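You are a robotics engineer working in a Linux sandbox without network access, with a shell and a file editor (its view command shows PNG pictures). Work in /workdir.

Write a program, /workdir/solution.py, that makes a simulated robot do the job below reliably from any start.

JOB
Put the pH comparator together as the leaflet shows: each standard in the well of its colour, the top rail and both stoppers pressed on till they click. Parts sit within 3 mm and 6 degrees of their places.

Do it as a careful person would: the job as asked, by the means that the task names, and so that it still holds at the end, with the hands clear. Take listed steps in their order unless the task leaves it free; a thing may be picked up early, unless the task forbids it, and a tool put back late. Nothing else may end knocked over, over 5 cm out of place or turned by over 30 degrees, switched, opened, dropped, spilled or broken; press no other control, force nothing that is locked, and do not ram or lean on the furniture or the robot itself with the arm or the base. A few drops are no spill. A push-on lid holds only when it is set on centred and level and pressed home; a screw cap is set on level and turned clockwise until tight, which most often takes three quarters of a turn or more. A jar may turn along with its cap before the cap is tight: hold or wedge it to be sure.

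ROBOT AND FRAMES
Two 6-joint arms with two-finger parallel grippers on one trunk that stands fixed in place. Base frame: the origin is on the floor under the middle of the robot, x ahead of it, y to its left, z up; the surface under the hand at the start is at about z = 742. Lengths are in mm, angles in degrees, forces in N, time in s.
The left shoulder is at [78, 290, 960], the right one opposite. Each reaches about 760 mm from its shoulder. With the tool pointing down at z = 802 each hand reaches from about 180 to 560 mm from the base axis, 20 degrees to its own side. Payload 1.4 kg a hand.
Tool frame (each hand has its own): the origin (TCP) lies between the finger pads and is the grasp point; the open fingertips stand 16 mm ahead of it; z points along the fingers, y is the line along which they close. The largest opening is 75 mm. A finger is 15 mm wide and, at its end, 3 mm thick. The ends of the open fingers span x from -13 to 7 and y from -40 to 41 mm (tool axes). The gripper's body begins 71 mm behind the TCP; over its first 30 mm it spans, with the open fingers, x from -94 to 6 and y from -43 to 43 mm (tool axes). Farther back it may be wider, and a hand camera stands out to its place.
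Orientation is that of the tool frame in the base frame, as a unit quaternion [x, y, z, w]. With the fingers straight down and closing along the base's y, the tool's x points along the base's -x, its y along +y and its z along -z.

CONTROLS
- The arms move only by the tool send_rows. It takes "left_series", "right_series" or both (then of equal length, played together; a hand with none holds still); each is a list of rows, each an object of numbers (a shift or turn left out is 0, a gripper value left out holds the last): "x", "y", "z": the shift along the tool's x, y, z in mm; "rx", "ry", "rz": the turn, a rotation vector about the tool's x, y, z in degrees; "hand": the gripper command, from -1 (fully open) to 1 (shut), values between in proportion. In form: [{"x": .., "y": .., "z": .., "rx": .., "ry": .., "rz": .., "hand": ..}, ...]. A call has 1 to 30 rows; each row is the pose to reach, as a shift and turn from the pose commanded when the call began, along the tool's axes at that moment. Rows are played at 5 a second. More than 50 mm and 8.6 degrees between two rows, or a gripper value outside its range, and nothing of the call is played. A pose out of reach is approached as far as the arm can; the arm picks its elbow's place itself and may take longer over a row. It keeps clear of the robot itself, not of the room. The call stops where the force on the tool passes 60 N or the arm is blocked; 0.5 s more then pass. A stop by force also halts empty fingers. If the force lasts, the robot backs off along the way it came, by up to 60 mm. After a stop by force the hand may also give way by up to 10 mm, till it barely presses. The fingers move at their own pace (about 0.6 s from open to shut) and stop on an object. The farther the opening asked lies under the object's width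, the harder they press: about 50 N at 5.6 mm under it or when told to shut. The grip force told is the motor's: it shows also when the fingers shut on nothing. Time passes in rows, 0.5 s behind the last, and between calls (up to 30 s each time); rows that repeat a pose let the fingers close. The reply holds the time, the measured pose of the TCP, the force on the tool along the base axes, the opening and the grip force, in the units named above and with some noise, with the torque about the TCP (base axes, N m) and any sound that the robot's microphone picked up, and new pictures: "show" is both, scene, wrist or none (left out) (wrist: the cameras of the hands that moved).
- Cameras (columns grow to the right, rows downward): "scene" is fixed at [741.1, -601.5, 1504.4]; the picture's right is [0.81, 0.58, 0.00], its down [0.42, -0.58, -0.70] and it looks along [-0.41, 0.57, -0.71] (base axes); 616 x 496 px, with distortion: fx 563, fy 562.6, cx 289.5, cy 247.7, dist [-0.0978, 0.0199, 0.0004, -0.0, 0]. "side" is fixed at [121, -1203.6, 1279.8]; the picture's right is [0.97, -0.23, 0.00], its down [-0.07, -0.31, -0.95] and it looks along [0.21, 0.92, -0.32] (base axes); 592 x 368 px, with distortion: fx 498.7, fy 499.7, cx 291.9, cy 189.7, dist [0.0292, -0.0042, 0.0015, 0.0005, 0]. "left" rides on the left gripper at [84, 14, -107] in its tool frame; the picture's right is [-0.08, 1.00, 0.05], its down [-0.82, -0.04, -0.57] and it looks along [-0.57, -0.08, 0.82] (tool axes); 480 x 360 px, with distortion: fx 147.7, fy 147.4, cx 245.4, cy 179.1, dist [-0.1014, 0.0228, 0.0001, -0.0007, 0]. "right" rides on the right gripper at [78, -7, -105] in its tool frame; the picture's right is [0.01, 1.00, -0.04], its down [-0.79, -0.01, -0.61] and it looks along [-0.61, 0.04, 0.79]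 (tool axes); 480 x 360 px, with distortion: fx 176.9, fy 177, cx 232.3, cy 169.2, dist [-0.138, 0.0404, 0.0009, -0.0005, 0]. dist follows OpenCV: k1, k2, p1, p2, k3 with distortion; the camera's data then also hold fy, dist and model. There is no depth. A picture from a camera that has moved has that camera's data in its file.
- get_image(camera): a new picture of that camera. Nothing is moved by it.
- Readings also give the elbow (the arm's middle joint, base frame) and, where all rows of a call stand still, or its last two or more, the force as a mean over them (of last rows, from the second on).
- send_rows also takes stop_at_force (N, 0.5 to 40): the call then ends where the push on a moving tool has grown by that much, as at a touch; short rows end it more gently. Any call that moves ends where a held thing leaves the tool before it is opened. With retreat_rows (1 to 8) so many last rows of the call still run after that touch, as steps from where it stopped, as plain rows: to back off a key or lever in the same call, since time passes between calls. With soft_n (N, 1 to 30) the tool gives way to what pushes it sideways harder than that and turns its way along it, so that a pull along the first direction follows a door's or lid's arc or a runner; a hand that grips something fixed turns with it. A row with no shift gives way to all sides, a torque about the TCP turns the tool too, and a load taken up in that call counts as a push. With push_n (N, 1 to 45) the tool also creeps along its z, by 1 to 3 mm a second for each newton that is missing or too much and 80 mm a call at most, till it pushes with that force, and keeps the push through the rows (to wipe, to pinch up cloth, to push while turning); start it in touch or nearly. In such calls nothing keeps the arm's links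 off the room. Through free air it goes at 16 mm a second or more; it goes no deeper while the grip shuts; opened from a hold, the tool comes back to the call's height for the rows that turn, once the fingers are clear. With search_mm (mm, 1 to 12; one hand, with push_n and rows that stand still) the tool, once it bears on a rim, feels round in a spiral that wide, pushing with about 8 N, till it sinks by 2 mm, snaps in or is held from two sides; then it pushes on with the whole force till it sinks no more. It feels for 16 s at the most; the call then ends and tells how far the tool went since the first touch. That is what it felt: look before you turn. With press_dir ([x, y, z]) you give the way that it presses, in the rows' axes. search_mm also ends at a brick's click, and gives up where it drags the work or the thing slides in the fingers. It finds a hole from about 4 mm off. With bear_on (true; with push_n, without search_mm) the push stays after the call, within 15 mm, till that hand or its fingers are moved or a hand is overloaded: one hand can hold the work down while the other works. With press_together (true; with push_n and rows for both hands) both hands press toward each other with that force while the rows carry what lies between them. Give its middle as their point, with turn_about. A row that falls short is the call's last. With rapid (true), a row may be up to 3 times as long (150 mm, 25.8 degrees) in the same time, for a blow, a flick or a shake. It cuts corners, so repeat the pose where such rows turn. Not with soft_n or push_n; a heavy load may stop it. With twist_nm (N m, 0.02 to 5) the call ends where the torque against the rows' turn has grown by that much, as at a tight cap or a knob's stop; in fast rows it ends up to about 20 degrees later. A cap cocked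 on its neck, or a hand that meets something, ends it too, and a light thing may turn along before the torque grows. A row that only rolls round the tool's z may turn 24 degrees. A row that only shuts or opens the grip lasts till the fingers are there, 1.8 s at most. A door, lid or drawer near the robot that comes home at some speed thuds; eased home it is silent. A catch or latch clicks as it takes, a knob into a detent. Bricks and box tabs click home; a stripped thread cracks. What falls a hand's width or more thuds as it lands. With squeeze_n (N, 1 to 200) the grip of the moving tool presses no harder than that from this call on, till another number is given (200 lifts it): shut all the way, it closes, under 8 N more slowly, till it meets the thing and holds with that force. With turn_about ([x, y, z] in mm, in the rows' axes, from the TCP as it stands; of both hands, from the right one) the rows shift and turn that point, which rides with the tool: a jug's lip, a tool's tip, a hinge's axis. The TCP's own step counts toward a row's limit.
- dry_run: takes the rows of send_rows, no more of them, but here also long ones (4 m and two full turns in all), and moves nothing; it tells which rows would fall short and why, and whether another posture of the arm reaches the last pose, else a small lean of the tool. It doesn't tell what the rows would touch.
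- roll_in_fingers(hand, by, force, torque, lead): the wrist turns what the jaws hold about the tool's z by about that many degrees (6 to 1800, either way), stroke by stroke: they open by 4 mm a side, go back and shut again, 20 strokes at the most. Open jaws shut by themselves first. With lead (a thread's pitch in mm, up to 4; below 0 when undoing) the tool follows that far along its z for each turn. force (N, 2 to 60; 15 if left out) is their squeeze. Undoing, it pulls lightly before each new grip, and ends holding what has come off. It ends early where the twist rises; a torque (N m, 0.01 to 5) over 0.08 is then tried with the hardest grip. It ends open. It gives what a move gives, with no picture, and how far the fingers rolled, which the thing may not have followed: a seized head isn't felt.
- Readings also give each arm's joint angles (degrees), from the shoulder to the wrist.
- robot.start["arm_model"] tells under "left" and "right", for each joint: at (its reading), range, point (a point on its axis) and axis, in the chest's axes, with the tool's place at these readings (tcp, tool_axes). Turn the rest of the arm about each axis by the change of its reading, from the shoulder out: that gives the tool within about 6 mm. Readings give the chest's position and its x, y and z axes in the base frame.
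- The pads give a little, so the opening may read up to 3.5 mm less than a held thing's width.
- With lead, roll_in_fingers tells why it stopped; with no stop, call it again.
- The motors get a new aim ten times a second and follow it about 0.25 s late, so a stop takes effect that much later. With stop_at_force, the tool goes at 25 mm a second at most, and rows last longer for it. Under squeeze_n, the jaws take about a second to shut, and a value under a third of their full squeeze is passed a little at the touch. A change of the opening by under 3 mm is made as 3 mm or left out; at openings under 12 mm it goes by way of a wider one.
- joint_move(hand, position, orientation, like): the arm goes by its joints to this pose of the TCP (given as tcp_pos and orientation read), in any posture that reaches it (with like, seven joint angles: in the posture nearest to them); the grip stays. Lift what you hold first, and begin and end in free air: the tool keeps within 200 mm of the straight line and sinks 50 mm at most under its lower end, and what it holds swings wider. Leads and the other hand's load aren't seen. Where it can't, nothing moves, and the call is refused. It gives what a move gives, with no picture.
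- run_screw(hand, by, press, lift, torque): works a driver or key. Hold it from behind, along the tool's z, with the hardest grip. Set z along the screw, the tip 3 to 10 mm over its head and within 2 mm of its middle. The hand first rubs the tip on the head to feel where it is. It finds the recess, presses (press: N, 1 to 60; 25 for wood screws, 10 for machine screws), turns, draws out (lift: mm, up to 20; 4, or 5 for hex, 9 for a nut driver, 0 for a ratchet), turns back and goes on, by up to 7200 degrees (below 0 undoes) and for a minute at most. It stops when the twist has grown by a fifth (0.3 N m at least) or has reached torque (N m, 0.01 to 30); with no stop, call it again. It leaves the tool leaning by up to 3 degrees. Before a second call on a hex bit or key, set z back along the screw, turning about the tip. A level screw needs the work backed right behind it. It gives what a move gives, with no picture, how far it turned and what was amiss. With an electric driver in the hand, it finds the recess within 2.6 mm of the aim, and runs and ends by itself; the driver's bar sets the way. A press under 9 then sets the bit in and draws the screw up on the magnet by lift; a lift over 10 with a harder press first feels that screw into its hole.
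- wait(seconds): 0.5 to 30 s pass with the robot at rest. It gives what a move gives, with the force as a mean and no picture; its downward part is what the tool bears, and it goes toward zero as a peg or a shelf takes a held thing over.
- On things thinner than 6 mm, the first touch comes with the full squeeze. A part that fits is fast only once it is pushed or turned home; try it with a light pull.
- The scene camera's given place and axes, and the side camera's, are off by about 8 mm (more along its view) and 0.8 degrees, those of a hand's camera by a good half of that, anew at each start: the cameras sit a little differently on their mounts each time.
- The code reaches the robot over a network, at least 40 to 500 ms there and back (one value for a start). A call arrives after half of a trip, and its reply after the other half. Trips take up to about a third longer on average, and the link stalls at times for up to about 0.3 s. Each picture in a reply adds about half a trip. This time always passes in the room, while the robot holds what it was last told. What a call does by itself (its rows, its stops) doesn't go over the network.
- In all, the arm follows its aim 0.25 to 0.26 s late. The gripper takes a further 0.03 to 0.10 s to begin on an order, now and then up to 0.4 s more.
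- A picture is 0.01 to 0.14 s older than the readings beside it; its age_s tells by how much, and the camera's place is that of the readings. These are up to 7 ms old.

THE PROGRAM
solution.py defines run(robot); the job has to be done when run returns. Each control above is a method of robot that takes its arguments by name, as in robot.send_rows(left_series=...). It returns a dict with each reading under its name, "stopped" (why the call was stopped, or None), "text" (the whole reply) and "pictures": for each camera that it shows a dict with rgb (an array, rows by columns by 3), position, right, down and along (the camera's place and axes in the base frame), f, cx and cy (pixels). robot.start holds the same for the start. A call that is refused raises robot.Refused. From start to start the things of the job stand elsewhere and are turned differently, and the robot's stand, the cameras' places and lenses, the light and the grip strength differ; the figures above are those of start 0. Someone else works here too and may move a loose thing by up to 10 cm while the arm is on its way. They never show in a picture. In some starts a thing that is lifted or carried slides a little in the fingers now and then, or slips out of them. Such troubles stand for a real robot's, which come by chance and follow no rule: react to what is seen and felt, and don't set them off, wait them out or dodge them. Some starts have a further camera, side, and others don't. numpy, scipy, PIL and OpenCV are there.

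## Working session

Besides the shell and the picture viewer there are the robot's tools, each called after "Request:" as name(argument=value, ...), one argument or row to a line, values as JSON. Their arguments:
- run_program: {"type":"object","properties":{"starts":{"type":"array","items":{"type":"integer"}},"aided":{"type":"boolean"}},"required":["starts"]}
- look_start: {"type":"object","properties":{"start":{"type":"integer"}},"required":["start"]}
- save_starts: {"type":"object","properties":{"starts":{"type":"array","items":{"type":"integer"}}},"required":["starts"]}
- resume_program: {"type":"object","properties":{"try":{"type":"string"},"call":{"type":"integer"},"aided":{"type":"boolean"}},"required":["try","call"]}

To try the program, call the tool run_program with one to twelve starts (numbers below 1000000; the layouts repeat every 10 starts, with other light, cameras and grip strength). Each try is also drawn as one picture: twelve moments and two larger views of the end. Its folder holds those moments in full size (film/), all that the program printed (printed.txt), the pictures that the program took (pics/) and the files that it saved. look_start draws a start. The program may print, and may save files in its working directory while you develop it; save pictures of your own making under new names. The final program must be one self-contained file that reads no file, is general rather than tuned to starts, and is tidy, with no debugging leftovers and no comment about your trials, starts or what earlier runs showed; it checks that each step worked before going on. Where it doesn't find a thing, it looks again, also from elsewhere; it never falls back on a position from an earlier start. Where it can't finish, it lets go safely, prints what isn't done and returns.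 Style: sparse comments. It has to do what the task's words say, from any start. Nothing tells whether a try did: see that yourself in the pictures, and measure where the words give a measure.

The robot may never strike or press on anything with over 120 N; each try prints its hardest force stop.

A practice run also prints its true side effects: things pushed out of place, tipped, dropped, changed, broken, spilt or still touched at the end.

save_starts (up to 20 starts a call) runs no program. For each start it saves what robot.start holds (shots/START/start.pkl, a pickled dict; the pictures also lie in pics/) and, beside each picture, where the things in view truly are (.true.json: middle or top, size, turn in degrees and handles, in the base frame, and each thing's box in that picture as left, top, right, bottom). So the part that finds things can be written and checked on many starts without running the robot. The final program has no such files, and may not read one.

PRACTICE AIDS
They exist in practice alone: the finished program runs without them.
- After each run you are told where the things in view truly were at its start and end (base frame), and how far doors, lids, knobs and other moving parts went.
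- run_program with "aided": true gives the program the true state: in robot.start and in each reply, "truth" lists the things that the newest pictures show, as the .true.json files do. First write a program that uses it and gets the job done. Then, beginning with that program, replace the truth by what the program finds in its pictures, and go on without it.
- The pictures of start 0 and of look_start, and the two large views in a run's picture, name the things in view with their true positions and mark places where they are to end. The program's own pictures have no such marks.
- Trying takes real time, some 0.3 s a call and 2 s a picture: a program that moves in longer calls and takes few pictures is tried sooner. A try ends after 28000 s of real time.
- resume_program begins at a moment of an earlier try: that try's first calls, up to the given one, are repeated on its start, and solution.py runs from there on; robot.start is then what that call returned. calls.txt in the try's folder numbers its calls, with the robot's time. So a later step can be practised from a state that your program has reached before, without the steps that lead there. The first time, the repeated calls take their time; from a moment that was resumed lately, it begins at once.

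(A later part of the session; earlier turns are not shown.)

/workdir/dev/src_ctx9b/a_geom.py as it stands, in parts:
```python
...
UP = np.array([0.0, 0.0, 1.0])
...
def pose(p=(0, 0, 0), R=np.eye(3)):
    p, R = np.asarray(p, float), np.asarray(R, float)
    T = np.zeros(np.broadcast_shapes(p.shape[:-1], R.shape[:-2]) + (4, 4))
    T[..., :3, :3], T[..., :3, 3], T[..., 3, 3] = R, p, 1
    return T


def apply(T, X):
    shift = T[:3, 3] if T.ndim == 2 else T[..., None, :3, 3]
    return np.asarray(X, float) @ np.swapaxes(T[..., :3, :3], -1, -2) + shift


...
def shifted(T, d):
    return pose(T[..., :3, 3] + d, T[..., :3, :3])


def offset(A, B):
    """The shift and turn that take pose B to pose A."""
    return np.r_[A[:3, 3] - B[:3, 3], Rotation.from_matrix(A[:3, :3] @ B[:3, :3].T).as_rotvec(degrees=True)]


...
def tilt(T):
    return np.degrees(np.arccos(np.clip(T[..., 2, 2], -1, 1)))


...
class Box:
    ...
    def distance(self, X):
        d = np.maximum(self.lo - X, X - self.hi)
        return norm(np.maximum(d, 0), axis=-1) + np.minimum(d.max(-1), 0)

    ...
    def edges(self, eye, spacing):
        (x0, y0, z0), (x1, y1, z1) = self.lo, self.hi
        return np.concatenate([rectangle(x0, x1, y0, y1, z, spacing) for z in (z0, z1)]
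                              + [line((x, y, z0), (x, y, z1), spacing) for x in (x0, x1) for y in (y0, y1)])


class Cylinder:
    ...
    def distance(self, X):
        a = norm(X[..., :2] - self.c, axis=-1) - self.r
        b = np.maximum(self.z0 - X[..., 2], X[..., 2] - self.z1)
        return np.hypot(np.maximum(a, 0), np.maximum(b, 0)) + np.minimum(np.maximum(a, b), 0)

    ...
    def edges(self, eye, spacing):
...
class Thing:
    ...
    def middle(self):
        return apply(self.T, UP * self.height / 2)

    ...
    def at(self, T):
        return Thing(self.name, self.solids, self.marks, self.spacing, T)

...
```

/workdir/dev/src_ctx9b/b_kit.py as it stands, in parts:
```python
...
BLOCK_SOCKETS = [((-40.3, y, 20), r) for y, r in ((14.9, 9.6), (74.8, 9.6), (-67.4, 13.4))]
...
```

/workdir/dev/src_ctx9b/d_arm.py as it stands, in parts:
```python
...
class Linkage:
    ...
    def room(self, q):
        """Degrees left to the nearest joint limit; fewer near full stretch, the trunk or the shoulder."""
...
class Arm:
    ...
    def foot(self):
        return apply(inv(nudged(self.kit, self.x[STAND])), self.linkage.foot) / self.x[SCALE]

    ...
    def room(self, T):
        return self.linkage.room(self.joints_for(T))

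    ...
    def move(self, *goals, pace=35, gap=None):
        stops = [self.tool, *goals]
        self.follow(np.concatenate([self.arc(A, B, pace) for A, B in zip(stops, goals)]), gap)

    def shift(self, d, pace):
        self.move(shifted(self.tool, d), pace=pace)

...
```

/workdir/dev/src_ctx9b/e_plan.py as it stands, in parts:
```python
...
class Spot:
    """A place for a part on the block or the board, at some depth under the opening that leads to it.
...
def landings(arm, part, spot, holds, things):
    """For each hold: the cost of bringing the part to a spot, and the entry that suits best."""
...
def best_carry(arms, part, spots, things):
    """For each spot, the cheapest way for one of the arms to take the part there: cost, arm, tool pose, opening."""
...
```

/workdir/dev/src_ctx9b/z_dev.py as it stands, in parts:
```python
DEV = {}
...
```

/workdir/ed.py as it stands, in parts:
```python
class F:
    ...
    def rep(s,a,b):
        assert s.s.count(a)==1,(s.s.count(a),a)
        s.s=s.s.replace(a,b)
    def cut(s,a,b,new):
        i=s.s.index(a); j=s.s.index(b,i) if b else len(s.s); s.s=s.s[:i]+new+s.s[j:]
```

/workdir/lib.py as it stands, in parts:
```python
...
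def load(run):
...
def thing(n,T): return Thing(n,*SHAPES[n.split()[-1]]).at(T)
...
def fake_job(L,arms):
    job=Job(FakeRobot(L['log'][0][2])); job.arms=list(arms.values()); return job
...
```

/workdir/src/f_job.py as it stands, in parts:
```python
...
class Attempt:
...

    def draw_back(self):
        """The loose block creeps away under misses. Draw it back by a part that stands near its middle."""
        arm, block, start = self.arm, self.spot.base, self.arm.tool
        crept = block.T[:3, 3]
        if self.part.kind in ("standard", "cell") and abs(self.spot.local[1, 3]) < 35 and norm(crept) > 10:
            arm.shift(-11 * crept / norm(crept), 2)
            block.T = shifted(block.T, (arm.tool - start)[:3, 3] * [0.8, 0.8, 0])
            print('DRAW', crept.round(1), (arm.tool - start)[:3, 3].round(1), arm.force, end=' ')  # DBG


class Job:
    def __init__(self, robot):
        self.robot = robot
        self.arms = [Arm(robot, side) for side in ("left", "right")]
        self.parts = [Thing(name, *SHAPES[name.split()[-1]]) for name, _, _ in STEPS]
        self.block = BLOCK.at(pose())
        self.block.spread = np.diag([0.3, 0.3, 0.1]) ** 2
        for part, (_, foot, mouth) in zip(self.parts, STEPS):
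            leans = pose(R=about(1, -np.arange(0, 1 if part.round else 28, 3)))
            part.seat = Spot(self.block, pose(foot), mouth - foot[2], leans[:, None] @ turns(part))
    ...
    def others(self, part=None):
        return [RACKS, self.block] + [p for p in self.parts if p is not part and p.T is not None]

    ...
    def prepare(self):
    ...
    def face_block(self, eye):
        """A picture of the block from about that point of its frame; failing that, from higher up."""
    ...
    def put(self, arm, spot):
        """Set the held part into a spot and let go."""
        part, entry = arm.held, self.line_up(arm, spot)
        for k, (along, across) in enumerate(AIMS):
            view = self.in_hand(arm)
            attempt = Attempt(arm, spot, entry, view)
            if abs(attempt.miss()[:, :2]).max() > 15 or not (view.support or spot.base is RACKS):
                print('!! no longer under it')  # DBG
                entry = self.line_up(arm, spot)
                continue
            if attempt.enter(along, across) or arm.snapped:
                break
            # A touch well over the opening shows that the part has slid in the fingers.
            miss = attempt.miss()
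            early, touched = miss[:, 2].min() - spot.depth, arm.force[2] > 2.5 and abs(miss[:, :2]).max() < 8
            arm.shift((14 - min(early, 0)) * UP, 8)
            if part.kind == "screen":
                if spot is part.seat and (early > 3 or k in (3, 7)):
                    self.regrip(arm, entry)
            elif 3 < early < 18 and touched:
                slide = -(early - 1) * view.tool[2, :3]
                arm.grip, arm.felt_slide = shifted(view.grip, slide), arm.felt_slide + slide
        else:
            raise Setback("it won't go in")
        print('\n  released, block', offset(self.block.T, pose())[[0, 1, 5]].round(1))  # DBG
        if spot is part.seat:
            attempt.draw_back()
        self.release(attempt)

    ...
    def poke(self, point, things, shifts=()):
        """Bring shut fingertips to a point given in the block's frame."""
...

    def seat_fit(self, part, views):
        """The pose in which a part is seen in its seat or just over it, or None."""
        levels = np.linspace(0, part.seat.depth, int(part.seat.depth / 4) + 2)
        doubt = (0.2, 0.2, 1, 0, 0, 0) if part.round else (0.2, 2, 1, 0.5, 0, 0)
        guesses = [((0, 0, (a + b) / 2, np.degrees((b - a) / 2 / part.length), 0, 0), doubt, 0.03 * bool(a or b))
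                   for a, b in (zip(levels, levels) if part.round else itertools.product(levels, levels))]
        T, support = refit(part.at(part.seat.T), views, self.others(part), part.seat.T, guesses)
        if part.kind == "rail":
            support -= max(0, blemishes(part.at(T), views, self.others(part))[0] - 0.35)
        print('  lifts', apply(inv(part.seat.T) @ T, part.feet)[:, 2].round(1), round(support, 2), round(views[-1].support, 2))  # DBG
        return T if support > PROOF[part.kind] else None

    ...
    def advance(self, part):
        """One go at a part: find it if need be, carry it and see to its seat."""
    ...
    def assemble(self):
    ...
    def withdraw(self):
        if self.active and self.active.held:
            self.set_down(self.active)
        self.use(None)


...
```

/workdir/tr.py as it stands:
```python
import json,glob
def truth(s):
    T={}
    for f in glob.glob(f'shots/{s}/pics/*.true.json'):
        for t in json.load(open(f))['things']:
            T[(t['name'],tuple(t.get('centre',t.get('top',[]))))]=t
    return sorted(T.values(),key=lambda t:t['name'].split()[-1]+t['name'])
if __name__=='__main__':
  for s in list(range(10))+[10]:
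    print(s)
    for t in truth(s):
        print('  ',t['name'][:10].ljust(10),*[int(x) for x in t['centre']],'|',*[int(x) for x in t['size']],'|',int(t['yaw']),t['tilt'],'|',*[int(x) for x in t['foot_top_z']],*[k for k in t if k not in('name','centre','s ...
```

```bash
cd /workdir && cat src/b_kit.py; sed -n 80,228p src/e_plan.py; grep -n "def fake_job" -A22 lib.py
```

```text
# ---------------------------------------------------------------- the kit

HUES = {"purple": 279, "blue": 227, "teal": 180, "green": 117, "yellow": 49, "orange": 20, "red": 358}
RINGS = np.array([(0, 30 * i, 26.0) for i in range(-3, 4)])
# The mouths of the racks' holes and, with their radii, those of the wider sockets in the cell holder and the block.
HOLES = np.array([(56.1 * k - 157.2, y, 14.4) for y, n in ((238.3, 3), (299, 4)) for k in range(n)])
HOLDER_SOCKETS = [((x, -201.1, 12.7), 9.7) for x in (-82.3, -16.8)]
BLOCK_SOCKETS = [((-40.3, y, 20), r) for y, r in ((14.9, 9.6), (74.8, 9.6), (-67.4, 13.4))]
TABLE_Z = -7.7
BOARD = Box(-194.1, 113.1, -354.3, 354.3, TABLE_Z, 0)
# The racks, cell holder, rail rests and screen clips that are part of the board.
RACKS = Thing(
    "work board",
    [Box(-171.1, 25.1, 284.8, 313.2, 0, 14.4), Box(-171.1, -30.8, 224.1, 252.5, 0, 14.4),
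     Box(-98.7, -0.3, -217.7, -184.5, 0, 12.7)]
    + [Box(-156.9, -119.9, y - 5.6, y + 5.6, 0, 11.4) for y in (98.2, -60.9)]
    + [Box(-165.5, -148.1, y - 7.2, y + 7.2, 0, 16) for y in (-179.7, -310.4)],
    [circle(c, 7.4, 10) for c in HOLES] + [circle(c, r, 12) for c, r in HOLDER_SOCKETS]
    + [rectangle(-194.1, 113.1, -354.3, 354.3, 0, 14)],
    spacing=7, T=pose())
BLOCK = Thing(
    "comparator block",
    [Box(-58.8, -17.6, -126.1, 126.1, 0, 20), Box(-17.6, 27.1, -126.1, 126.1, 0, 25.5),
     Cylinder(8.1, 25.5, 66.4, -116.1), Cylinder(8.1, 25.5, 66.4, 116.1)],
    [circle(c, r, n) for c in RINGS for r, n in ((7.0, 12), (11.1, 16))]
    + [circle(c, r, 16) for c, r in BLOCK_SOCKETS]
    + [circle((0, y, 66.4), 4.1, 8) for y in (-116.1, 116.1)]
    + [rectangle(13.2, 17.7, -101.9, 101.9, 25.5, 10), line((-10.6, -105, 26), (-10.6, 105, 26), 10)],
    spacing=7, T=pose())
OVER_Z, SAFE_Z = 74, 95
SHAPES = {
    "screen": ([Box(-1.85, 1.85, -100.5, 100.5, 0, 56.1)], [], 5),
    "standard": ([Cylinder(6.85, 1, 44.5), Cylinder(6.95, 44.5, 57.2)], [], 2.5),
    "rail": ([Box(-9.15, 9.15, -125, 125, 8.7, 20.2)] + [Cylinder(3.7, 0, 8.7, y) for y in (-116.1, 116.1)], [], 4),
    "cell": ([Cylinder(9.2, 0, 48.3)], [], 2.5),
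    "stopper": ([Cylinder(7.3, 0, 7.2), Cylinder(10.15, 7.2, 18.5)], [], 2.5),
    "bottle": ([Cylinder(12.8, 0, 36.6), Cylinder(7.25, 41.8, 54.1)], [], 2.5),
}
# Heights at which a part may come to rest on the parts that were put in before it.
PERCHES = {"rail": (56, 64), "stopper": (49.5, 55.8)}

# The finger's outline, station by station: z, x from, x to, thickness (tool frame, mm).
FINGER = np.array([[16, -2, 6, 2.5], [5, -10, 6, 4.5], [-6, -18, 6, 7], [-35, -39, 7, 16],
                   [-53, -55, 7, 23], [-60, -90, 7, 24], [-71, -90, 7, 24]])
TIP = np.array([2.0, 0, 16])


def fallen_grips(part):
    """Holds on a round part that lies on its side or stands on its head."""
    (top, depths), lying = PINCHES[part.kind], bool(tilt(part.T) < 140)
    level = about(2, heading(part.T[:3, 2])) @ about(1, (tilt(part.T) - 90) * lying)
    across = [top - depths[0]] + [top / 2, top / 4] * (top > 30), range(0, 360, 180 if lying else 30)
    endwise = [part.height - part.half_width(UP)], (90, 270)
    for zs, yaws in [across] + [endwise] * lying:
        yaw, pitch, z = grid(yaws, (-42, -38, -33, -20, -10, 0, 10, 20, 30, 38, 43, 47), zs)
        s, c = np.sin(np.radians(pitch)), np.cos(np.radians(pitch))
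        depth = np.minimum((part.radius - 2 - 4 * abs(s)) / (c + 0.364 * s), 5)
        T = pinching(apply(part.T, np.outer(z, UP)), level @ aim(yaw, pitch), depth)
        yield T[None], (pitch / 30) ** 2 + (zs[0] - z) / 8


def grips(part):
    """Tables of tool poses on the part and their columns' prices; a column is one hold, turned round the part."""
    if tilt(part.T) < 60 or not part.round:
        yield from top_grips(part)
    if tilt(part.T) > 30 and part.round:
        yield from fallen_grips(part)


def stance_costs(arm, T, shifts, radius, margin, things):
    """What tool poses cost with the fingers margin clear of a radius. They must stay in reach when shifted."""
    q = arm.joints_for(T)
    room = np.min([arm.linkage.room(q)] + [arm.room(shifted(T, d)) + 1.5 for d in shifts], axis=0)
    ok, cost = room > 3, np.full(room.shape, np.inf)
    free = clearance(apply(T[ok], hand_points(arm, 2 * (radius + margin))), things)
    tight = 30 / np.clip(free, 1e-3, margin + 3) ** 2 + 15 / margin ** 2
    cost[ok] = np.where(free > 0.8, tight + (8 / room[ok]) ** 2 + (q[ok][:, 5] / 90) ** 2, np.inf)
    return cost + sum(25 * np.exp(-(norm(q - bad, axis=-1) / 15) ** 2) for bad in arm.shunned)


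def takings(arm, T, half, things):
    """For each column of tool poses: the cost, pose and opening of its best one."""
    margins = (3, 5, 8)
    cost = np.concatenate([stance_costs(arm, T, [OVER_Z * UP], half, margin, things) for margin in margins])
    k, i = np.divmod(cost.argmin(0), len(T))
    return cost.min(0), T[i, np.arange(len(i))], 2 * (half + np.take(margins, k)) * arm.x[SCALE]


def easy_to_take(arms, part, things):
    return any((takings(arm, table, part.half_width((inv(part.T) @ table[0, 0])[:, 1]), things)[0] + price).min() < 18
               for arm, (table, price) in itertools.product(arms, grips(part)))


def landings(arm, part, spot, holds, things):
    """For each hold: the cost of bringing the part to a spot, and the entry that suits best."""
    lean = abs(tilt(spot.entries) - tilt(spot.rest))[:, None]
    # A bar that enters leaning is let go at the opening and pushed upright.
    leaning = (lean[..., None] > 1) * (spot.depth > 0 and not part.round)
    height = leaning * (spot.depth - 3)
    P = shifted(spot.T @ spot.entries[:, None], height * UP)
    shifts = [(spot.over - height) * UP, leaning * (UP - P[..., :3, 2]) * (part.height - 8) + 15 * UP]
    cost = stance_costs(arm, P @ holds, shifts, part.half_width(holds[0, :, 1]), 3, things) + 6 * (lean > 1) + lean / 3
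    cost[:, (spot.depth > 0) & (abs(holds[:, 2, 1]) > 0.5)] = np.inf
    return cost.min(0), spot.entries[cost.argmin(0)]


def best_poke(arms, point, things, shifts=()):
    """The cheapest way to bring shut fingertips to a point: arm and tool pose."""
    yaw, pitch = grid(range(-180, 180, 10), range(5, 54, 3))
    T = pose(point - aim(yaw, pitch) @ TIP, aim(yaw, pitch))
    cost = np.array([stance_costs(arm, T, [25 * UP, *shifts], -5, 5, things) + (pitch / 12) ** 2 for arm in arms])
    if cost.min() == np.inf:
        raise Setback("no hand reaches the place to press")
    k, i = divmod(cost.argmin(), len(T))
    return arms[k], T[i]


def best_carry(arms, part, spots, things):
    """For each spot, the cheapest way for one of the arms to take the part there: cost, arm, tool pose, opening."""
    ways = [(np.inf, None, None, None)] * len(spots)
    for arm, (table, price) in itertools.product(arms, grips(part)):
        holds = inv(part.T) @ table[0]
        cost, T, gap = takings(arm, table, part.half_width(holds[0, :, 1]), things)
        ok = np.flatnonzero(cost < np.inf)
        for n, spot in enumerate(spots if len(ok) else ()):
            total = (cost + price)[ok] + landings(arm, part, spot, holds[ok], things)[0]
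            if total.min() < ways[n][0]:
                ways[n] = total.min(), arm, T[ok[total.argmin()]], gap[ok[total.argmin()]]
    return ways


def open_places(things, room, count):
    """Places on the board with that much room round them, the first in reach of both arms, the rest far apart."""
    X = grid(range(-170, 90, 15), range(-270, 220, 15), (0,)).T
    X = X[np.min([thing.distance(X + 8 * UP) for thing in things], axis=0) > room]
    places, far = [], -norm(X - MIDDLE, axis=1)
    for _ in range(min(count, len(X))):
        places.append(X[far.argmax()])
        far = norm(X[:, None] - places, axis=2).min(1) - 0.3 * norm(X - MIDDLE, axis=1)
    return places


def vacant(spots, part, things):
    spine = np.linspace(*part.feet, 30) + 12 * UP
    parts = [thing for thing in things if thing.kind in SHAPES]
    return [spot for spot in spots if all(p.distance(apply(spot.T, spine)).min() > part.radius + 4 for p in parts)]


def standing_spots(part, block, things):
    """Places where a part can stand for a while."""
    if part.kind == "standard":
        spots = ([Spot(RACKS, pose(c * (1, 1, 0)), c[2], turns(part), price=5) for c in HOLES]
                 + [Spot(block, pose(c - 12.5 * UP), 12.5, tipped(part, -8, 0, 8)) for c, _ in BLOCK_SOCKETS])
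    elif part.kind == "screen":
        spots = [Spot(RACKS, pose((-156.8, y, 0)), 16, turns(part)) for y in (-245, -225, -265)]
    elif part.kind == "rail":
        spots = [Spot(RACKS, pose((-138.4, y, 2.7)), 0, tipped(part, -44, -36, 0, 36, 44)) for y in (19, -5, 42)]
    else:
        spots = [Spot(RACKS, pose(p), 0, tipped(part, -8, 0, 8)) for p in open_places(things, 26, 10)]
    return vacant(spots, part, things)


def lying_spots(part, things):
    """Places where a part can lie on its side, a round one with its foot away from the robot."""
    half, tips = part.half_width(UP), np.array([0, -12, 12] if part.round else [0, -18, 18, -25, 25])
    heights = part.radius * np.cos(np.radians(tips)) + half * np.sin(np.radians(abs(tips)))
    lies = pose(np.outer(heights, UP), about(1, tips - 90)) @ pose((half - part.height) * UP)
    if part.round:
        places = itertools.product(open_places(things, part.height / 2 + 10, 6), (-80, -40, 0, 40, 80))
    else:
        places = [(p, yaw + turned) for p, yaw in BEDS for turned in (0, 180) if part.kind == "rail"]
    entries = lies @ turns(part)[::3 if part.round else 1, None]
    return vacant([Spot(RACKS, pose(p, about(2, yaw)), 0, entries, lies[0]) for p, yaw in places], part, things)


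def route(arms, part, seat, things):
    """The cheapest way to a part's seat, if need be over spots where it is taken anew.

    Returns the whole cost and, for the first carry, the spot, arm, tool pose and opening.
    """
    goals = [(0, seat)]

    def cheapest(T):
        ways = best_carry(arms, part.at(T), [spot for _, spot in goals], things)
        ways = [(cost + more, spot, *way) for (cost, *way), (more, spot) in zip(ways, goals)]
        return min(ways, key=lambda way: way[0])

    best = cheapest(part.T)
    for spots in standing_spots(part, seat.base, things), lying_spots(part, things) if tilt(part.T) > 30 else []:
        if best[0] > 15 and spots:
            onward = [(cheapest(spot.T @ spot.rest)[0] + spot.price, spot) for spot in spots]
            goals += sorted((goal for goal in onward if goal[0] < best[0]), key=lambda goal: goal[0])[:12]
            best = cheapest(part.T)
    return best


79:def fake_job(L,arms):
80-    job=Job(FakeRobot(L['log'][0][2])); job.arms=list(arms.values()); return job
81-def history(L,word):
82-    last={}
83-    for i,(n,k,o) in enumerate(L['log']):
84-        for t in o.get('truth') or []:
85-            if word in t['name']:
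86-                key=(tuple(t['centre']),t['yaw'],t['tilt'])
87-                if key not in last: print(i,o.get('clock'),t['name'],key)
88-                last[key]=1
89-def kit_frame(L):
90-    T=L['log'][0][2]['truth']; b=[t for t in T if 'block' in t['name']][0]
91-    sc=[t for t in T if t['name']=='top rail'][0]['size'][0]/250
92-    return pose((*b['centre'][:2],b['foot_top_z'][0]),about(2,b['yaw']+90))@pose((15.85*sc,0,0)),sc
93-def true_at(L,i,word):
94-    K,sc=kit_frame(L)
95-    return [((apply(inv(K),t['centre'])/sc).round(),t['yaw'],t['tilt']) for t in L['log'][i][2].get('truth') or [] if word in t['name']]
96-def sv(n):
97-    D,start=pickle.load(open(f'v/sv/{n}.pkl','rb')); S=[]
98-    for d in D:
99-        v=View.__new__(View); v.__dict__.update(d); v.image=v.image.astype(np.float32); S.append(v)
100-    return S,Job(FakeRobot(start))
101-def svs():
```

View /workdir/runs/047_start113/film.png

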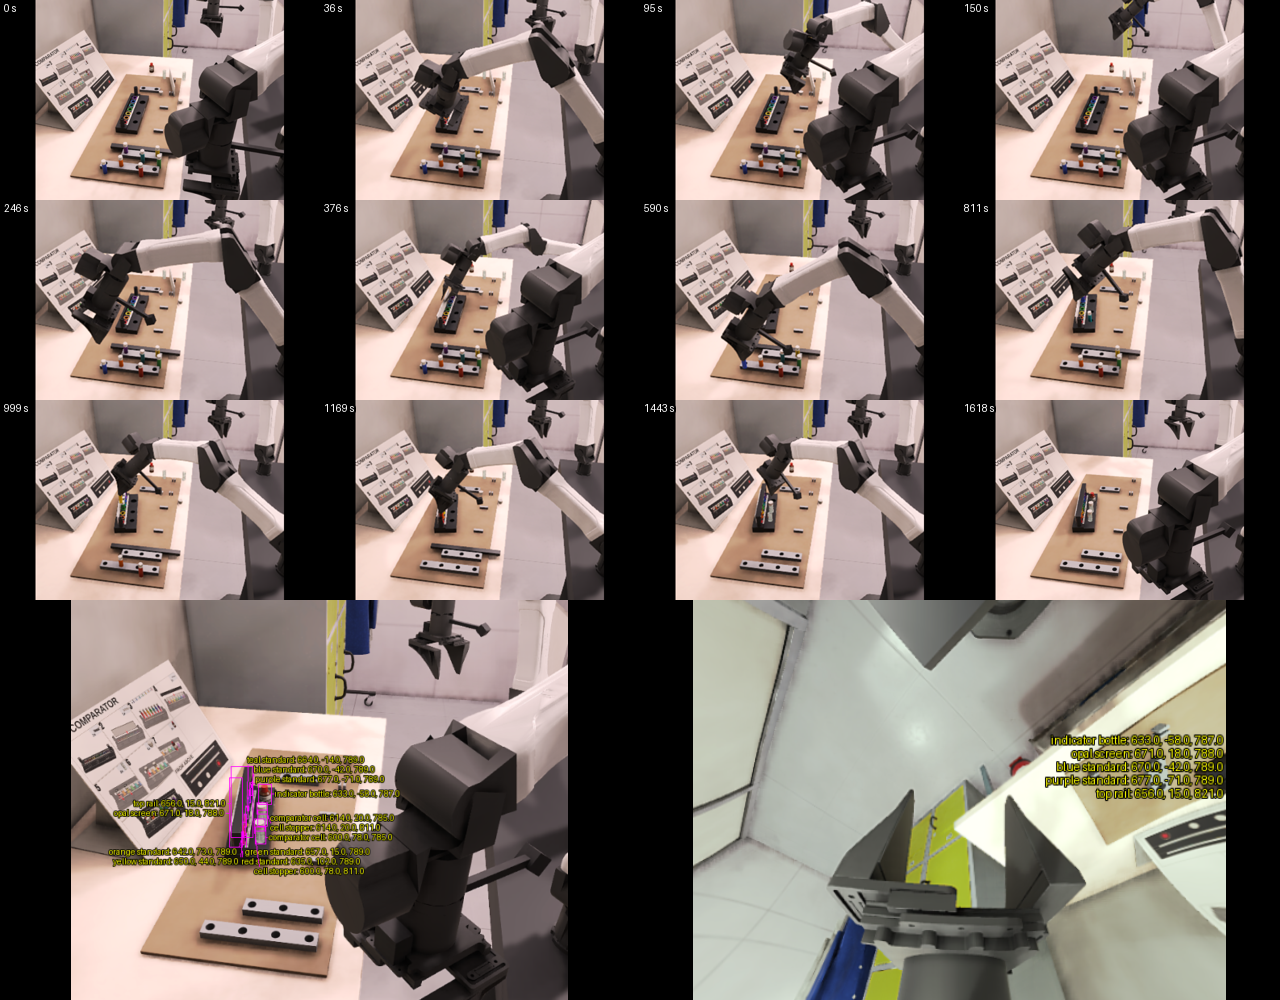

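```bash
cd /workdir && export OMP_NUM_THREADS=1 OPENBLAS_NUM_THREADS=1; cat > t1.py <<'E'
from lib import *
def setup(run):
    L,V,arms=load(run); job=fake_job(L,arms)
    first=[k for k,v in enumerate(V) if len(v.parts)>=14][0]
    for v in V[:first+1]:
        a=arms[v.side]; a.x,a.kit,a.q=v.x,v.kit,v.q
    for p in job.parts: p.T=V[first].parts[p.name]
    return job,L,V
if __name__=='__main__':
  for s in range(130,140):
    job,L,V=setup(f'runs/046_start{s}')
    print(s,'feet',[a.foot[:2].round() for a in job.arms],'near',[(p.name[-8:],p.middle[:2].round()) for p in job.parts if -175<p.middle[0]<-40 and abs(p.middle[1])<165])
    for name in('opal screen','top rail','purple standard','green standard'):
        p=[q for q in job.parts if q.name==name][0]; row=[]
        for d in (0,15,30,45,55):
            job.block.T=pose((-d,0,0))
            c,arm,T,gap=best_carry(job.arms,p,[p.seat],job.others(p))[0]
            if arm is None: row.append('  -  '); continue
            e=landings(arm,p,p.seat,(inv(p.T)@T)[None],job.others(p))[1][0]
            row.append(f'c{c:3.0f} p{180-tilt(T):3.0f} l{tilt(e):3.0f}')
        print('   ',name[:8],' | '.join(row))
E
python3 t1.py
```

```text
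130 feet [array([-377.,  351.]), array([-428., -220.])] near [('top rail', array([-140.,   14.])), (' stopper', array([-135., -151.])), (' stopper', array([-109.,  -62.]))]
    opal scr c  5 p 21 l  0 | c  5 p 15 l  0 | c  5 p 15 l  0 | c  5 p 15 l  0 | c  5 p 15 l  0
    top rail c  4 p 15 l  0 | c  4 p 21 l  0 | c  4 p 21 l  0 | c  4 p 15 l  0 | c  4 p 15 l  0
    purple s c  5 p 27 l  0 | c  5 p 27 l  0 | c  5 p 27 l  0 | c  5 p 27 l  0 | c  5 p 27 l  0
    green st c  4 p 21 l  0 | c  3 p 21 l  0 | c  3 p 21 l  0 | c  3 p 21 l  0 | c  3 p 15 l  0
131 feet [array([-517.,  281.]), array([-580., -321.])] near [('top rail', array([-174.,   98.]))]
    opal scr c 19 p 39 l  6 | c 13 p 50 l  0 | c 11 p 39 l  0 | c 10 p 39 l  0 | c 10 p 39 l  0
    top rail c 11 p 50 l  0 | c  8 p 39 l  0 | c  7 p 33 l  0 | c  6 p 27 l  0 | c  5 p 27 l  0
    purple s c  8 p 45 l  0 | c  6 p 39 l  0 | c  6 p 39 l  0 | c  5 p 33 l  0 | c  5 p 33 l  0
    green st c  5 p 33 l  0 | c  4 p 27 l  0 | c  4 p 27 l  0 | c  4 p 27 l  0 | c  4 p 21 l  0
132 feet [array([-548.,  437.]), array([-529., -159.])] near [('top rail', array([-148.,   -7.])), (' stopper', array([-113.,  -91.]))]
    opal scr c 15 p 21 l 12 | c 14 p 21 l  9 | c  9 p 39 l  0 | c  6 p 27 l  0 | c  5 p 21 l  0
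    top rail c 14 p 21 l  9 | c 10 p 10 l  0 | c  6 p 21 l  0 | c  5 p 15 l  0 | c  5 p 15 l  0
    purple s c  5 p 33 l  0 | c  5 p 27 l  0 | c  5 p 27 l  0 | c  5 p 21 l  0 | c  5 p 21 l  0
    green st c  7 p 39 l  0 | c  7 p 39 l  0 | c  7 p 39 l  0 | c  7 p 39 l  0 | c  7 p 39 l  0
133 feet [array([-549.,  328.]), array([-580., -282.])] near []
    opal scr c 22 p 27 l 27 | c 20 p 27 l 24 | c 19 p 27 l 21 | c 15 p 50 l  0 | c 13 p 50 l  0
    top rail c 27 p 28 l 15 | c 25 p 28 l 12 | c 24 p 28 l  9 | c 20 p 40 l  0 | c 17 p 34 l  0
    purple s c 15 p 50 l  0 | c 10 p 50 l  0 | c  9 p 50 l  0 | c  8 p 45 l  0 | c  8 p 45 l  0
    green st c  7 p 45 l  0 | c  6 p 39 l  0 | c  6 p 39 l  0 | c  5 p 33 l  0 | c  5 p 33 l  0
134 feet [array([-339.,  358.]), array([-479., -212.])] near [('top rail', array([-156.,   82.])), ('dle cell', array([-145., -124.]))]
    opal scr c  8 p 39 l  0 | c  7 p 27 l  0 | c  6 p 21 l  0 | c  5 p 15 l  0 | c  5 p 15 l  0
    top rail c  4 p 20 l  0 | c  4 p 14 l  0 | c  4 p 14 l  0 | c  4 p 14 l  0 | c  4 p 14 l  0
    purple s c  4 p 27 l  0 | c  4 p 27 l  0 | c  4 p 27 l  0 | c  4 p 21 l  0 | c  4 p 21 l  0
    green st c  3 p 15 l  0 | c  3 p 15 l  0 | c  3 p 15 l  0 | c  3 p 15 l  0 | c  3 p 15 l  0
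135 feet [array([-409.,  414.]), array([-490., -166.])] near [('top rail', array([-130.,   16.]))]
    opal scr c 14 p 27 l  6 | c  9 p 33 l  0 | c  6 p 27 l  0 | c  5 p 21 l  0 | c  5 p 15 l  0
    top rail c  7 p 39 l  0 | c  5 p 21 l  0 | c  5 p 21 l  0 | c  5 p 15 l  0 | c 27 p 15 l  0
    purple s c  5 p 33 l  0 | c  5 p 33 l  0 | c  5 p 33 l  0 | c  5 p 33 l  0 | c  5 p 33 l  0
    green st c  5 p 33 l  0 | c  5 p 33 l  0 | c  5 p 33 l  0 | c  5 p 27 l  0 | c  4 p 27 l  0
136 feet [array([-368.,  353.]), array([-466., -219.])] near [('top rail', array([-151.,   11.]))]
    opal scr c  8 p 39 l  0 | c  7 p 27 l  0 | c  6 p 21 l  0 | c  5 p 21 l  0 | c  5 p 15 l  0
    top rail c  4 p 21 l  0 | c  4 p 21 l  0 | c  4 p 15 l  0 | c  4 p 15 l  0 | c  4 p 15 l  0
    purple s c  5 p 33 l  0 | c  5 p 33 l  0 | c  5 p 33 l  0 | c  4 p 27 l  0 | c  4 p 27 l  0
    green st c  4 p 21 l  0 | c  4 p 21 l  0 | c  4 p 15 l  0 | c  4 p 15 l  0 | c  4 p 15 l  0
137 feet [array([-517.,  440.]), array([-472., -154.])] near [('top rail', array([-137.,   84.]))]
    opal scr c  6 p 21 l  0 | c  5 p 15 l  0 | c  5 p 15 l  0 | c  5 p 15 l  0 | c  4 p 15 l  0
    top rail c  5 p 16 l  0 | c  5 p 16 l  0 | c  5 p 16 l  0 | c  5 p 16 l  0 | c  7 p 16 l  0
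    purple s c  5 p 33 l  0 | c  5 p 33 l  0 | c  5 p 33 l  0 | c  5 p 33 l  0 | c  5 p 33 l  0
    green st c  4 p 27 l  0 | c  4 p 27 l  0 | c  4 p 27 l  0 | c  4 p 27 l  0 | c  4 p 27 l  0
138 feet [array([-426.,  354.]), array([-422., -256.])] near [('top rail', array([-138.,   18.])), (' stopper', array([-172.,    7.]))]
    opal scr c  5 p 15 l  0 | c  5 p 15 l  0 | c  5 p 15 l  0 | c  5 p 15 l  0 | c  5 p 15 l  0
    top rail c  4 p 15 l  0 | c  4 p 15 l  0 | c  4 p 15 l  0 | c  4 p 15 l  0 | c  5 p 15 l  0
    purple s c  6 p 39 l  0 | c  5 p 33 l  0 | c  5 p 33 l  0 | c  5 p 33 l  0 | c  5 p 27 l  0
    green st c  4 p 27 l  0 | c  4 p 21 l  0 | c  4 p 21 l  0 | c  4 p 21 l  0 | c  4 p 21 l  0
139 feet [array([-578.,  426.]), array([-488., -132.])] near [('top rail', array([-152.,   25.]))]
    opal scr c 14 p 21 l  9 | c 13 p 21 l  6 | c  7 p 33 l  0 | c  5 p 21 l  0 | c  5 p 15 l  0
    top rail c 10 p 44 l  0 | c  6 p 26 l  0 | c  5 p 20 l  0 | c  4 p 14 l  0 | c  4 p 14 l  0
    purple s c  7 p 39 l  0 | c  6 p 39 l  0 | c  6 p 39 l  0 | c  6 p 39 l  0 | c  6 p 39 l  0
    green st c  4 p 27 l  0 | c  4 p 21 l  0 | c  4 p 21 l  0 | c  4 p 21 l  0 | c  4 p 21 l  0
```

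```bash
cd /workdir && cat src/a_geom.py | sed -n 95,197p; cat src/x_exp.py | head -50; cat src/x_full.py; cat ed.py
```

```text
def circle(centre, r, n):
    """Edge samples: each row holds a point and the edge's direction there."""
    a = (np.arange(n) + 0.5) * 2 * np.pi / n
    return np.c_[centre + r * np.c_[np.cos(a), np.sin(a), 0 * a], -np.sin(a), np.cos(a), 0 * a]


def line(a, b, spacing):
    a, d = np.array(a, float), np.subtract(b, a)
    n = max(1, int(round(norm(d) / spacing)))
    return np.c_[a + (np.arange(n)[:, None] + 0.5) / n * d, np.tile(d / norm(d), (n, 1))]


def rectangle(x0, x1, y0, y1, z, spacing):
    c = [(x0, y0, z), (x1, y0, z), (x1, y1, z), (x0, y1, z)]
    return np.concatenate([line(c[i - 1], c[i], spacing) for i in range(4)])


class Box:
    def __init__(self, x0, x1, y0, y1, z0, z1):
        self.lo, self.hi = np.array([x0, y0, z0], float), np.array([x1, y1, z1], float)

    def distance(self, X):
        d = np.maximum(self.lo - X, X - self.hi)
        return norm(np.maximum(d, 0), axis=-1) + np.minimum(d.max(-1), 0)

    def hides(self, eye, X, grow):
        d = eye - X + 1e-9
        a, b = (self.lo - grow - X) / d, (self.hi + grow - X) / d
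        return np.maximum(np.minimum(a, b).max(-1), 0) < np.minimum(np.maximum(a, b).min(-1), 1)

    def edges(self, eye, spacing):
        (x0, y0, z0), (x1, y1, z1) = self.lo, self.hi
        return np.concatenate([rectangle(x0, x1, y0, y1, z, spacing) for z in (z0, z1)]
                              + [line((x, y, z0), (x, y, z1), spacing) for x in (x0, x1) for y in (y0, y1)])


class Cylinder:
    def __init__(self, r, z0, z1, y=0.0):
        self.r, self.z0, self.z1, self.c = r, z0, z1, np.array([0.0, y])
        self.lo, self.hi = np.array([-r, y - r, z0]), np.array([r, y + r, z1])

    def distance(self, X):
        a = norm(X[..., :2] - self.c, axis=-1) - self.r
        b = np.maximum(self.z0 - X[..., 2], X[..., 2] - self.z1)
        return np.hypot(np.maximum(a, 0), np.maximum(b, 0)) + np.minimum(np.maximum(a, b), 0)

    def hides(self, eye, X, grow):
        d = eye - X + 1e-9
        a, b = (self.z0 - grow - X[..., 2]) / d[..., 2], (self.z1 + grow - X[..., 2]) / d[..., 2]
        lo, hi = np.maximum(np.minimum(a, b), 0), np.minimum(np.maximum(a, b), 1)
        e, d = X[..., :2] - self.c, d[..., :2]
        t = np.clip(-(e * d).sum(-1) / (d * d).sum(-1), lo, hi)
        return (lo < hi) & (norm(e + t[..., None] * d, axis=-1) < self.r + grow)

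    def edges(self, eye, spacing):
        out = [circle((*self.c, z), self.r, max(8, int(6.3 * self.r / spacing))) for z in (self.z0, self.z1)]
        d = eye[:2] - self.c
        for side in (-1, 1):
            a = np.arctan2(d[1], d[0]) + side * np.arccos(min(1, self.r / (norm(d) + 1e-9)))
            e = self.c + self.r * np.array([np.cos(a), np.sin(a)])
            out.append(line((*e, self.z0), (*e, self.z1), spacing))
        return np.concatenate(out)


class Thing:
    """A rigid body of boxes and cylinders; T is its pose, or None while it is not found."""

    def __init__(self, name, solids, marks=(), spacing=2.5, T=None):
        self.name, self.kind = name, name.split()[-1]
        self.solids, self.marks, self.spacing, self.T = solids, list(marks), spacing, T
        self.radius, self.length, self.height = np.max([s.hi for s in solids], axis=0)
        self.round = self.radius == self.length
        self.feet = np.outer((-1, 1), (0, self.length - self.radius, 0))
        self.corners = grid((-self.radius, self.radius), (-self.length, self.length), (0, self.height)).T

    @property
    def middle(self):
        return apply(self.T, UP * self.height / 2)

    def half_width(self, direction):
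        """Half of what it measures between pads that close along a direction of its own frame."""
        return self.radius if abs(direction[2]) < 0.5 else (self.height - self.solids[0].lo[2]) / 2

    def at(self, T):
        return Thing(self.name, self.solids, self.marks, self.spacing, T)

    def distance(self, X):
        X = apply(inv(self.T), X)
        return np.min([s.distance(X) for s in self.solids], axis=0)

    def hides(self, eye, X, grow):
        back = inv(self.T)
        eye, X = apply(back, eye), apply(back, X)
        return np.any([s.hides(eye, X, grow) for s in self.solids], axis=0)

    def edges(self, eye):
        """The edge samples, in the body's own frame, that it doesn't hide from eye."""
        eye = apply(inv(self.T), eye)
        E = np.concatenate([s.edges(eye, self.spacing) for s in self.solids] + self.marks)
        return E[~np.any([s.hides(eye, E[:, :3], -0.25) for s in self.solids], axis=0)]



def main(robot):
    job = Job(robot); DEV['job'] = job
    job.prepare()
    for part in job.parts[:8]:
        for k in range(8):
            if part not in job.seated:
                job.advance(part)
        part.T = part.seat.T
        for arm in job.arms: arm.shunned = []
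    print('EXPERIMENT')
    part = job.parts[8]; n = 0
    flip = pose(28.9 * UP, about(1, 180))
    def to(spots):
        ways = best_carry(job.arms, part, spots, job.others(part)); k = np.argmin([w[0] for w in ways])
        c, arm, T, gap = ways[k]
        print('LAY', round(c), spots[k].T[:3, 3])
        if c == np.inf: return job.carry(part)
        job.pick(arm, part, T, gap)
        try: job.put(arm, spots[k])
        except Setback as e:
            print('!!', e)
            if arm.held: job.set_down(arm)
        job.search(part)
    for k in range(10):
        try:
            if tilt(part.T) < 30:
                n += 1
                if n == 3: break
                for arm in job.arms: arm.shunned = []
                spots = lying_spots(part, job.others(part))
                to(spots if n == 1 else spots[6:])
                if 70 < tilt(part.T) < 110:
                    to([Spot(RACKS, pose((-138.4, y, 2.7)), 0, tipped(part, -44, -36, 0, 36, 44) @ flip, flip) for y in (19, -5, 42)])
                for arm in job.arms: arm.shunned = []
            else:
                job.carry(part)
        except Setback as e:
            print('!!', e); job.search(part)
        print('TRUTH', [(t['centre'], t['tilt']) for l in DEV['log'][-8:] for t in l[2].get('truth') or [] if 'rail' in t['name']][-1:])
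    print('REST')
    job.assemble()
    print([p.name for p in job.inspect() + job.silent])
    job.withdraw()
    DEV['summary'] = 'END'

class F:
    def __init__(s,p): s.p='/workdir/src/'+p+'.py'; s.s=open(s.p).read()
    def __enter__(s): return s
    def __exit__(s,e,*a):
        if e is None: open(s.p,'w').write(s.s)
    def rep(s,a,b):
        assert s.s.count(a)==1,(s.s.count(a),a)
        s.s=s.s.replace(a,b)
    def cut(s,a,b,new):
        i=s.s.index(a); j=s.s.index(b,i) if b else len(s.s); s.s=s.s[:i]+new+s.s[j:]
```

```bash
cd /workdir && cat > e2.py <<'E'
from ed import F
with F('f_job') as f:
    f.cut('''    def draw_back(self):''','''
class Job:''','')
    f.rep('''        if spot is part.seat:
            attempt.draw_back()
''','')
    f.rep('''if spot is part.seat and (early > 3 or k in (3, 7)):''','''if spot is part.seat and tilt(entry) < 10 and (early > 3 or k in (3, 7)):''')
    f.rep('''    def seat_fit(self, part, views):''','''    def slide_block(self, point, dip, length):
        """Slide the block along its x with the fingertips, which start at a point of its frame and go down by dip."""
        way = np.sign(length) * self.block.T[:3, 0]
        try:
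            arm = self.poke(point, self.others(), [abs(length) * way])
            low = shifted(arm.tool, -dip * UP)
            arm.move(low, shifted(low, abs(length) * way - 0.5 * dip * UP), pace=3)
            print('SLID', arm.side, round(180 - tilt(low)), length, (arm.tool - low)[:3, 3].round(1), arm.force, end=' ')  # DBG
            self.block.T = shifted(self.block.T, (arm.tool - low)[:3, 3] * [1, 1, 0] - 4 * way)
            arm.shift(-4 * way, 3)
        except Setback as setback:
            print(f"{self.block.name}: {setback}")
        self.block.spread = np.diag([5, 5, 3]) ** 2
        print('guess', offset(self.block.T, pose())[[0, 1, 5]].round(1), end=' ')  # DBG
        self.face_block((-100, 0, 220))
        print('seen', offset(self.block.T, pose())[[0, 1, 5]].round(1))  # DBG

    def draw_block(self):
        """Draw the block nearer by its middle socket, as far as that eases the bars' way in and there is room."""
        things = [thing for thing in self.others() if thing is not self.block]
        X = np.concatenate([apply(thing.T, thing.edges(1000 * UP)[:, :3]) for thing in things])
        lengths = np.arange(0, 49, 6)
        for _ in range(3):
            blocks = [self.block.at(self.block.T @ pose((-length, 0, 0))) for length in lengths]
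            cramped = np.array([block.distance(X).min() < 12 for block in blocks]).cumsum()
            costs = (2 + 0.12 * lengths + 999 * cramped) * (lengths > 0)
            for bar in [part for part in self.parts if not part.round]:
                seats = [Spot(block, bar.seat.local, bar.seat.depth, bar.seat.entries) for block in blocks]
                ways = best_carry(self.arms, bar, seats, [thing for thing in things if thing is not bar])
                costs += [min(way[0], 40) for way in ways]
            print('costs', costs.round())  # DBG
            if not costs.argmin():
                break
            self.slide_block(BLOCK_SOCKETS[0][0] + 6 * UP, 15, -8 - lengths[costs.argmin()])

    def return_block(self):
        for _ in range(2):
            if self.block.T[0, 3] < -15 and norm(self.block.T[:3, 3]) > 35:
                self.slide_block((-67, 0, 11), 0, 5 - self.block.T[0, 3])

    def seat_fit(self, part, views):''')
    f.rep('''        job.assemble()
''','''        job.draw_block()
        job.assemble()
        job.return_block()
''')
E
python3 e2.py && cat > src/x_exp.py <<'E'


def main(robot):
    job = Job(robot); DEV['job'] = job
    job.prepare()
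    job.draw_block()
    part = job.parts[0]
    for k in range(3):
        if part not in job.seated:
            job.advance(part)
    part.T = part.seat.T
    job.return_block()
    job.withdraw()
    DEV['summary'] = 'END %d' % len(job.seated)
E
sh b.sh x_exp; sed -n 76,86p src/f_job.py
```

```text
            if self.miss()[:, 2].min() < depth - 1.5 < self.miss()[:, 2].max():
                arm.move(tool(0, farther - pull, low, 0, 2.2), tool(0, farther - pull, -7, 0, -pull / 8),
                         tool(0, farther, -7, 0, 0), pace=2)
                print('pull', self.miss().ravel().round(1), end=' ')  # DBG
        return self.miss()[:, 2].max() < depth - 1.5

    def enter(self, along, across):
        """Aim off the middle by so much along and across the hand's heading and go down. True if the part is in."""
        depth, T = self.spot.depth, self.tool(pose(3 * UP))
        if self.part.kind == "screen" and self.spot is self.part.seat:
            inside = self.thread(across, -2.5 * along)
```

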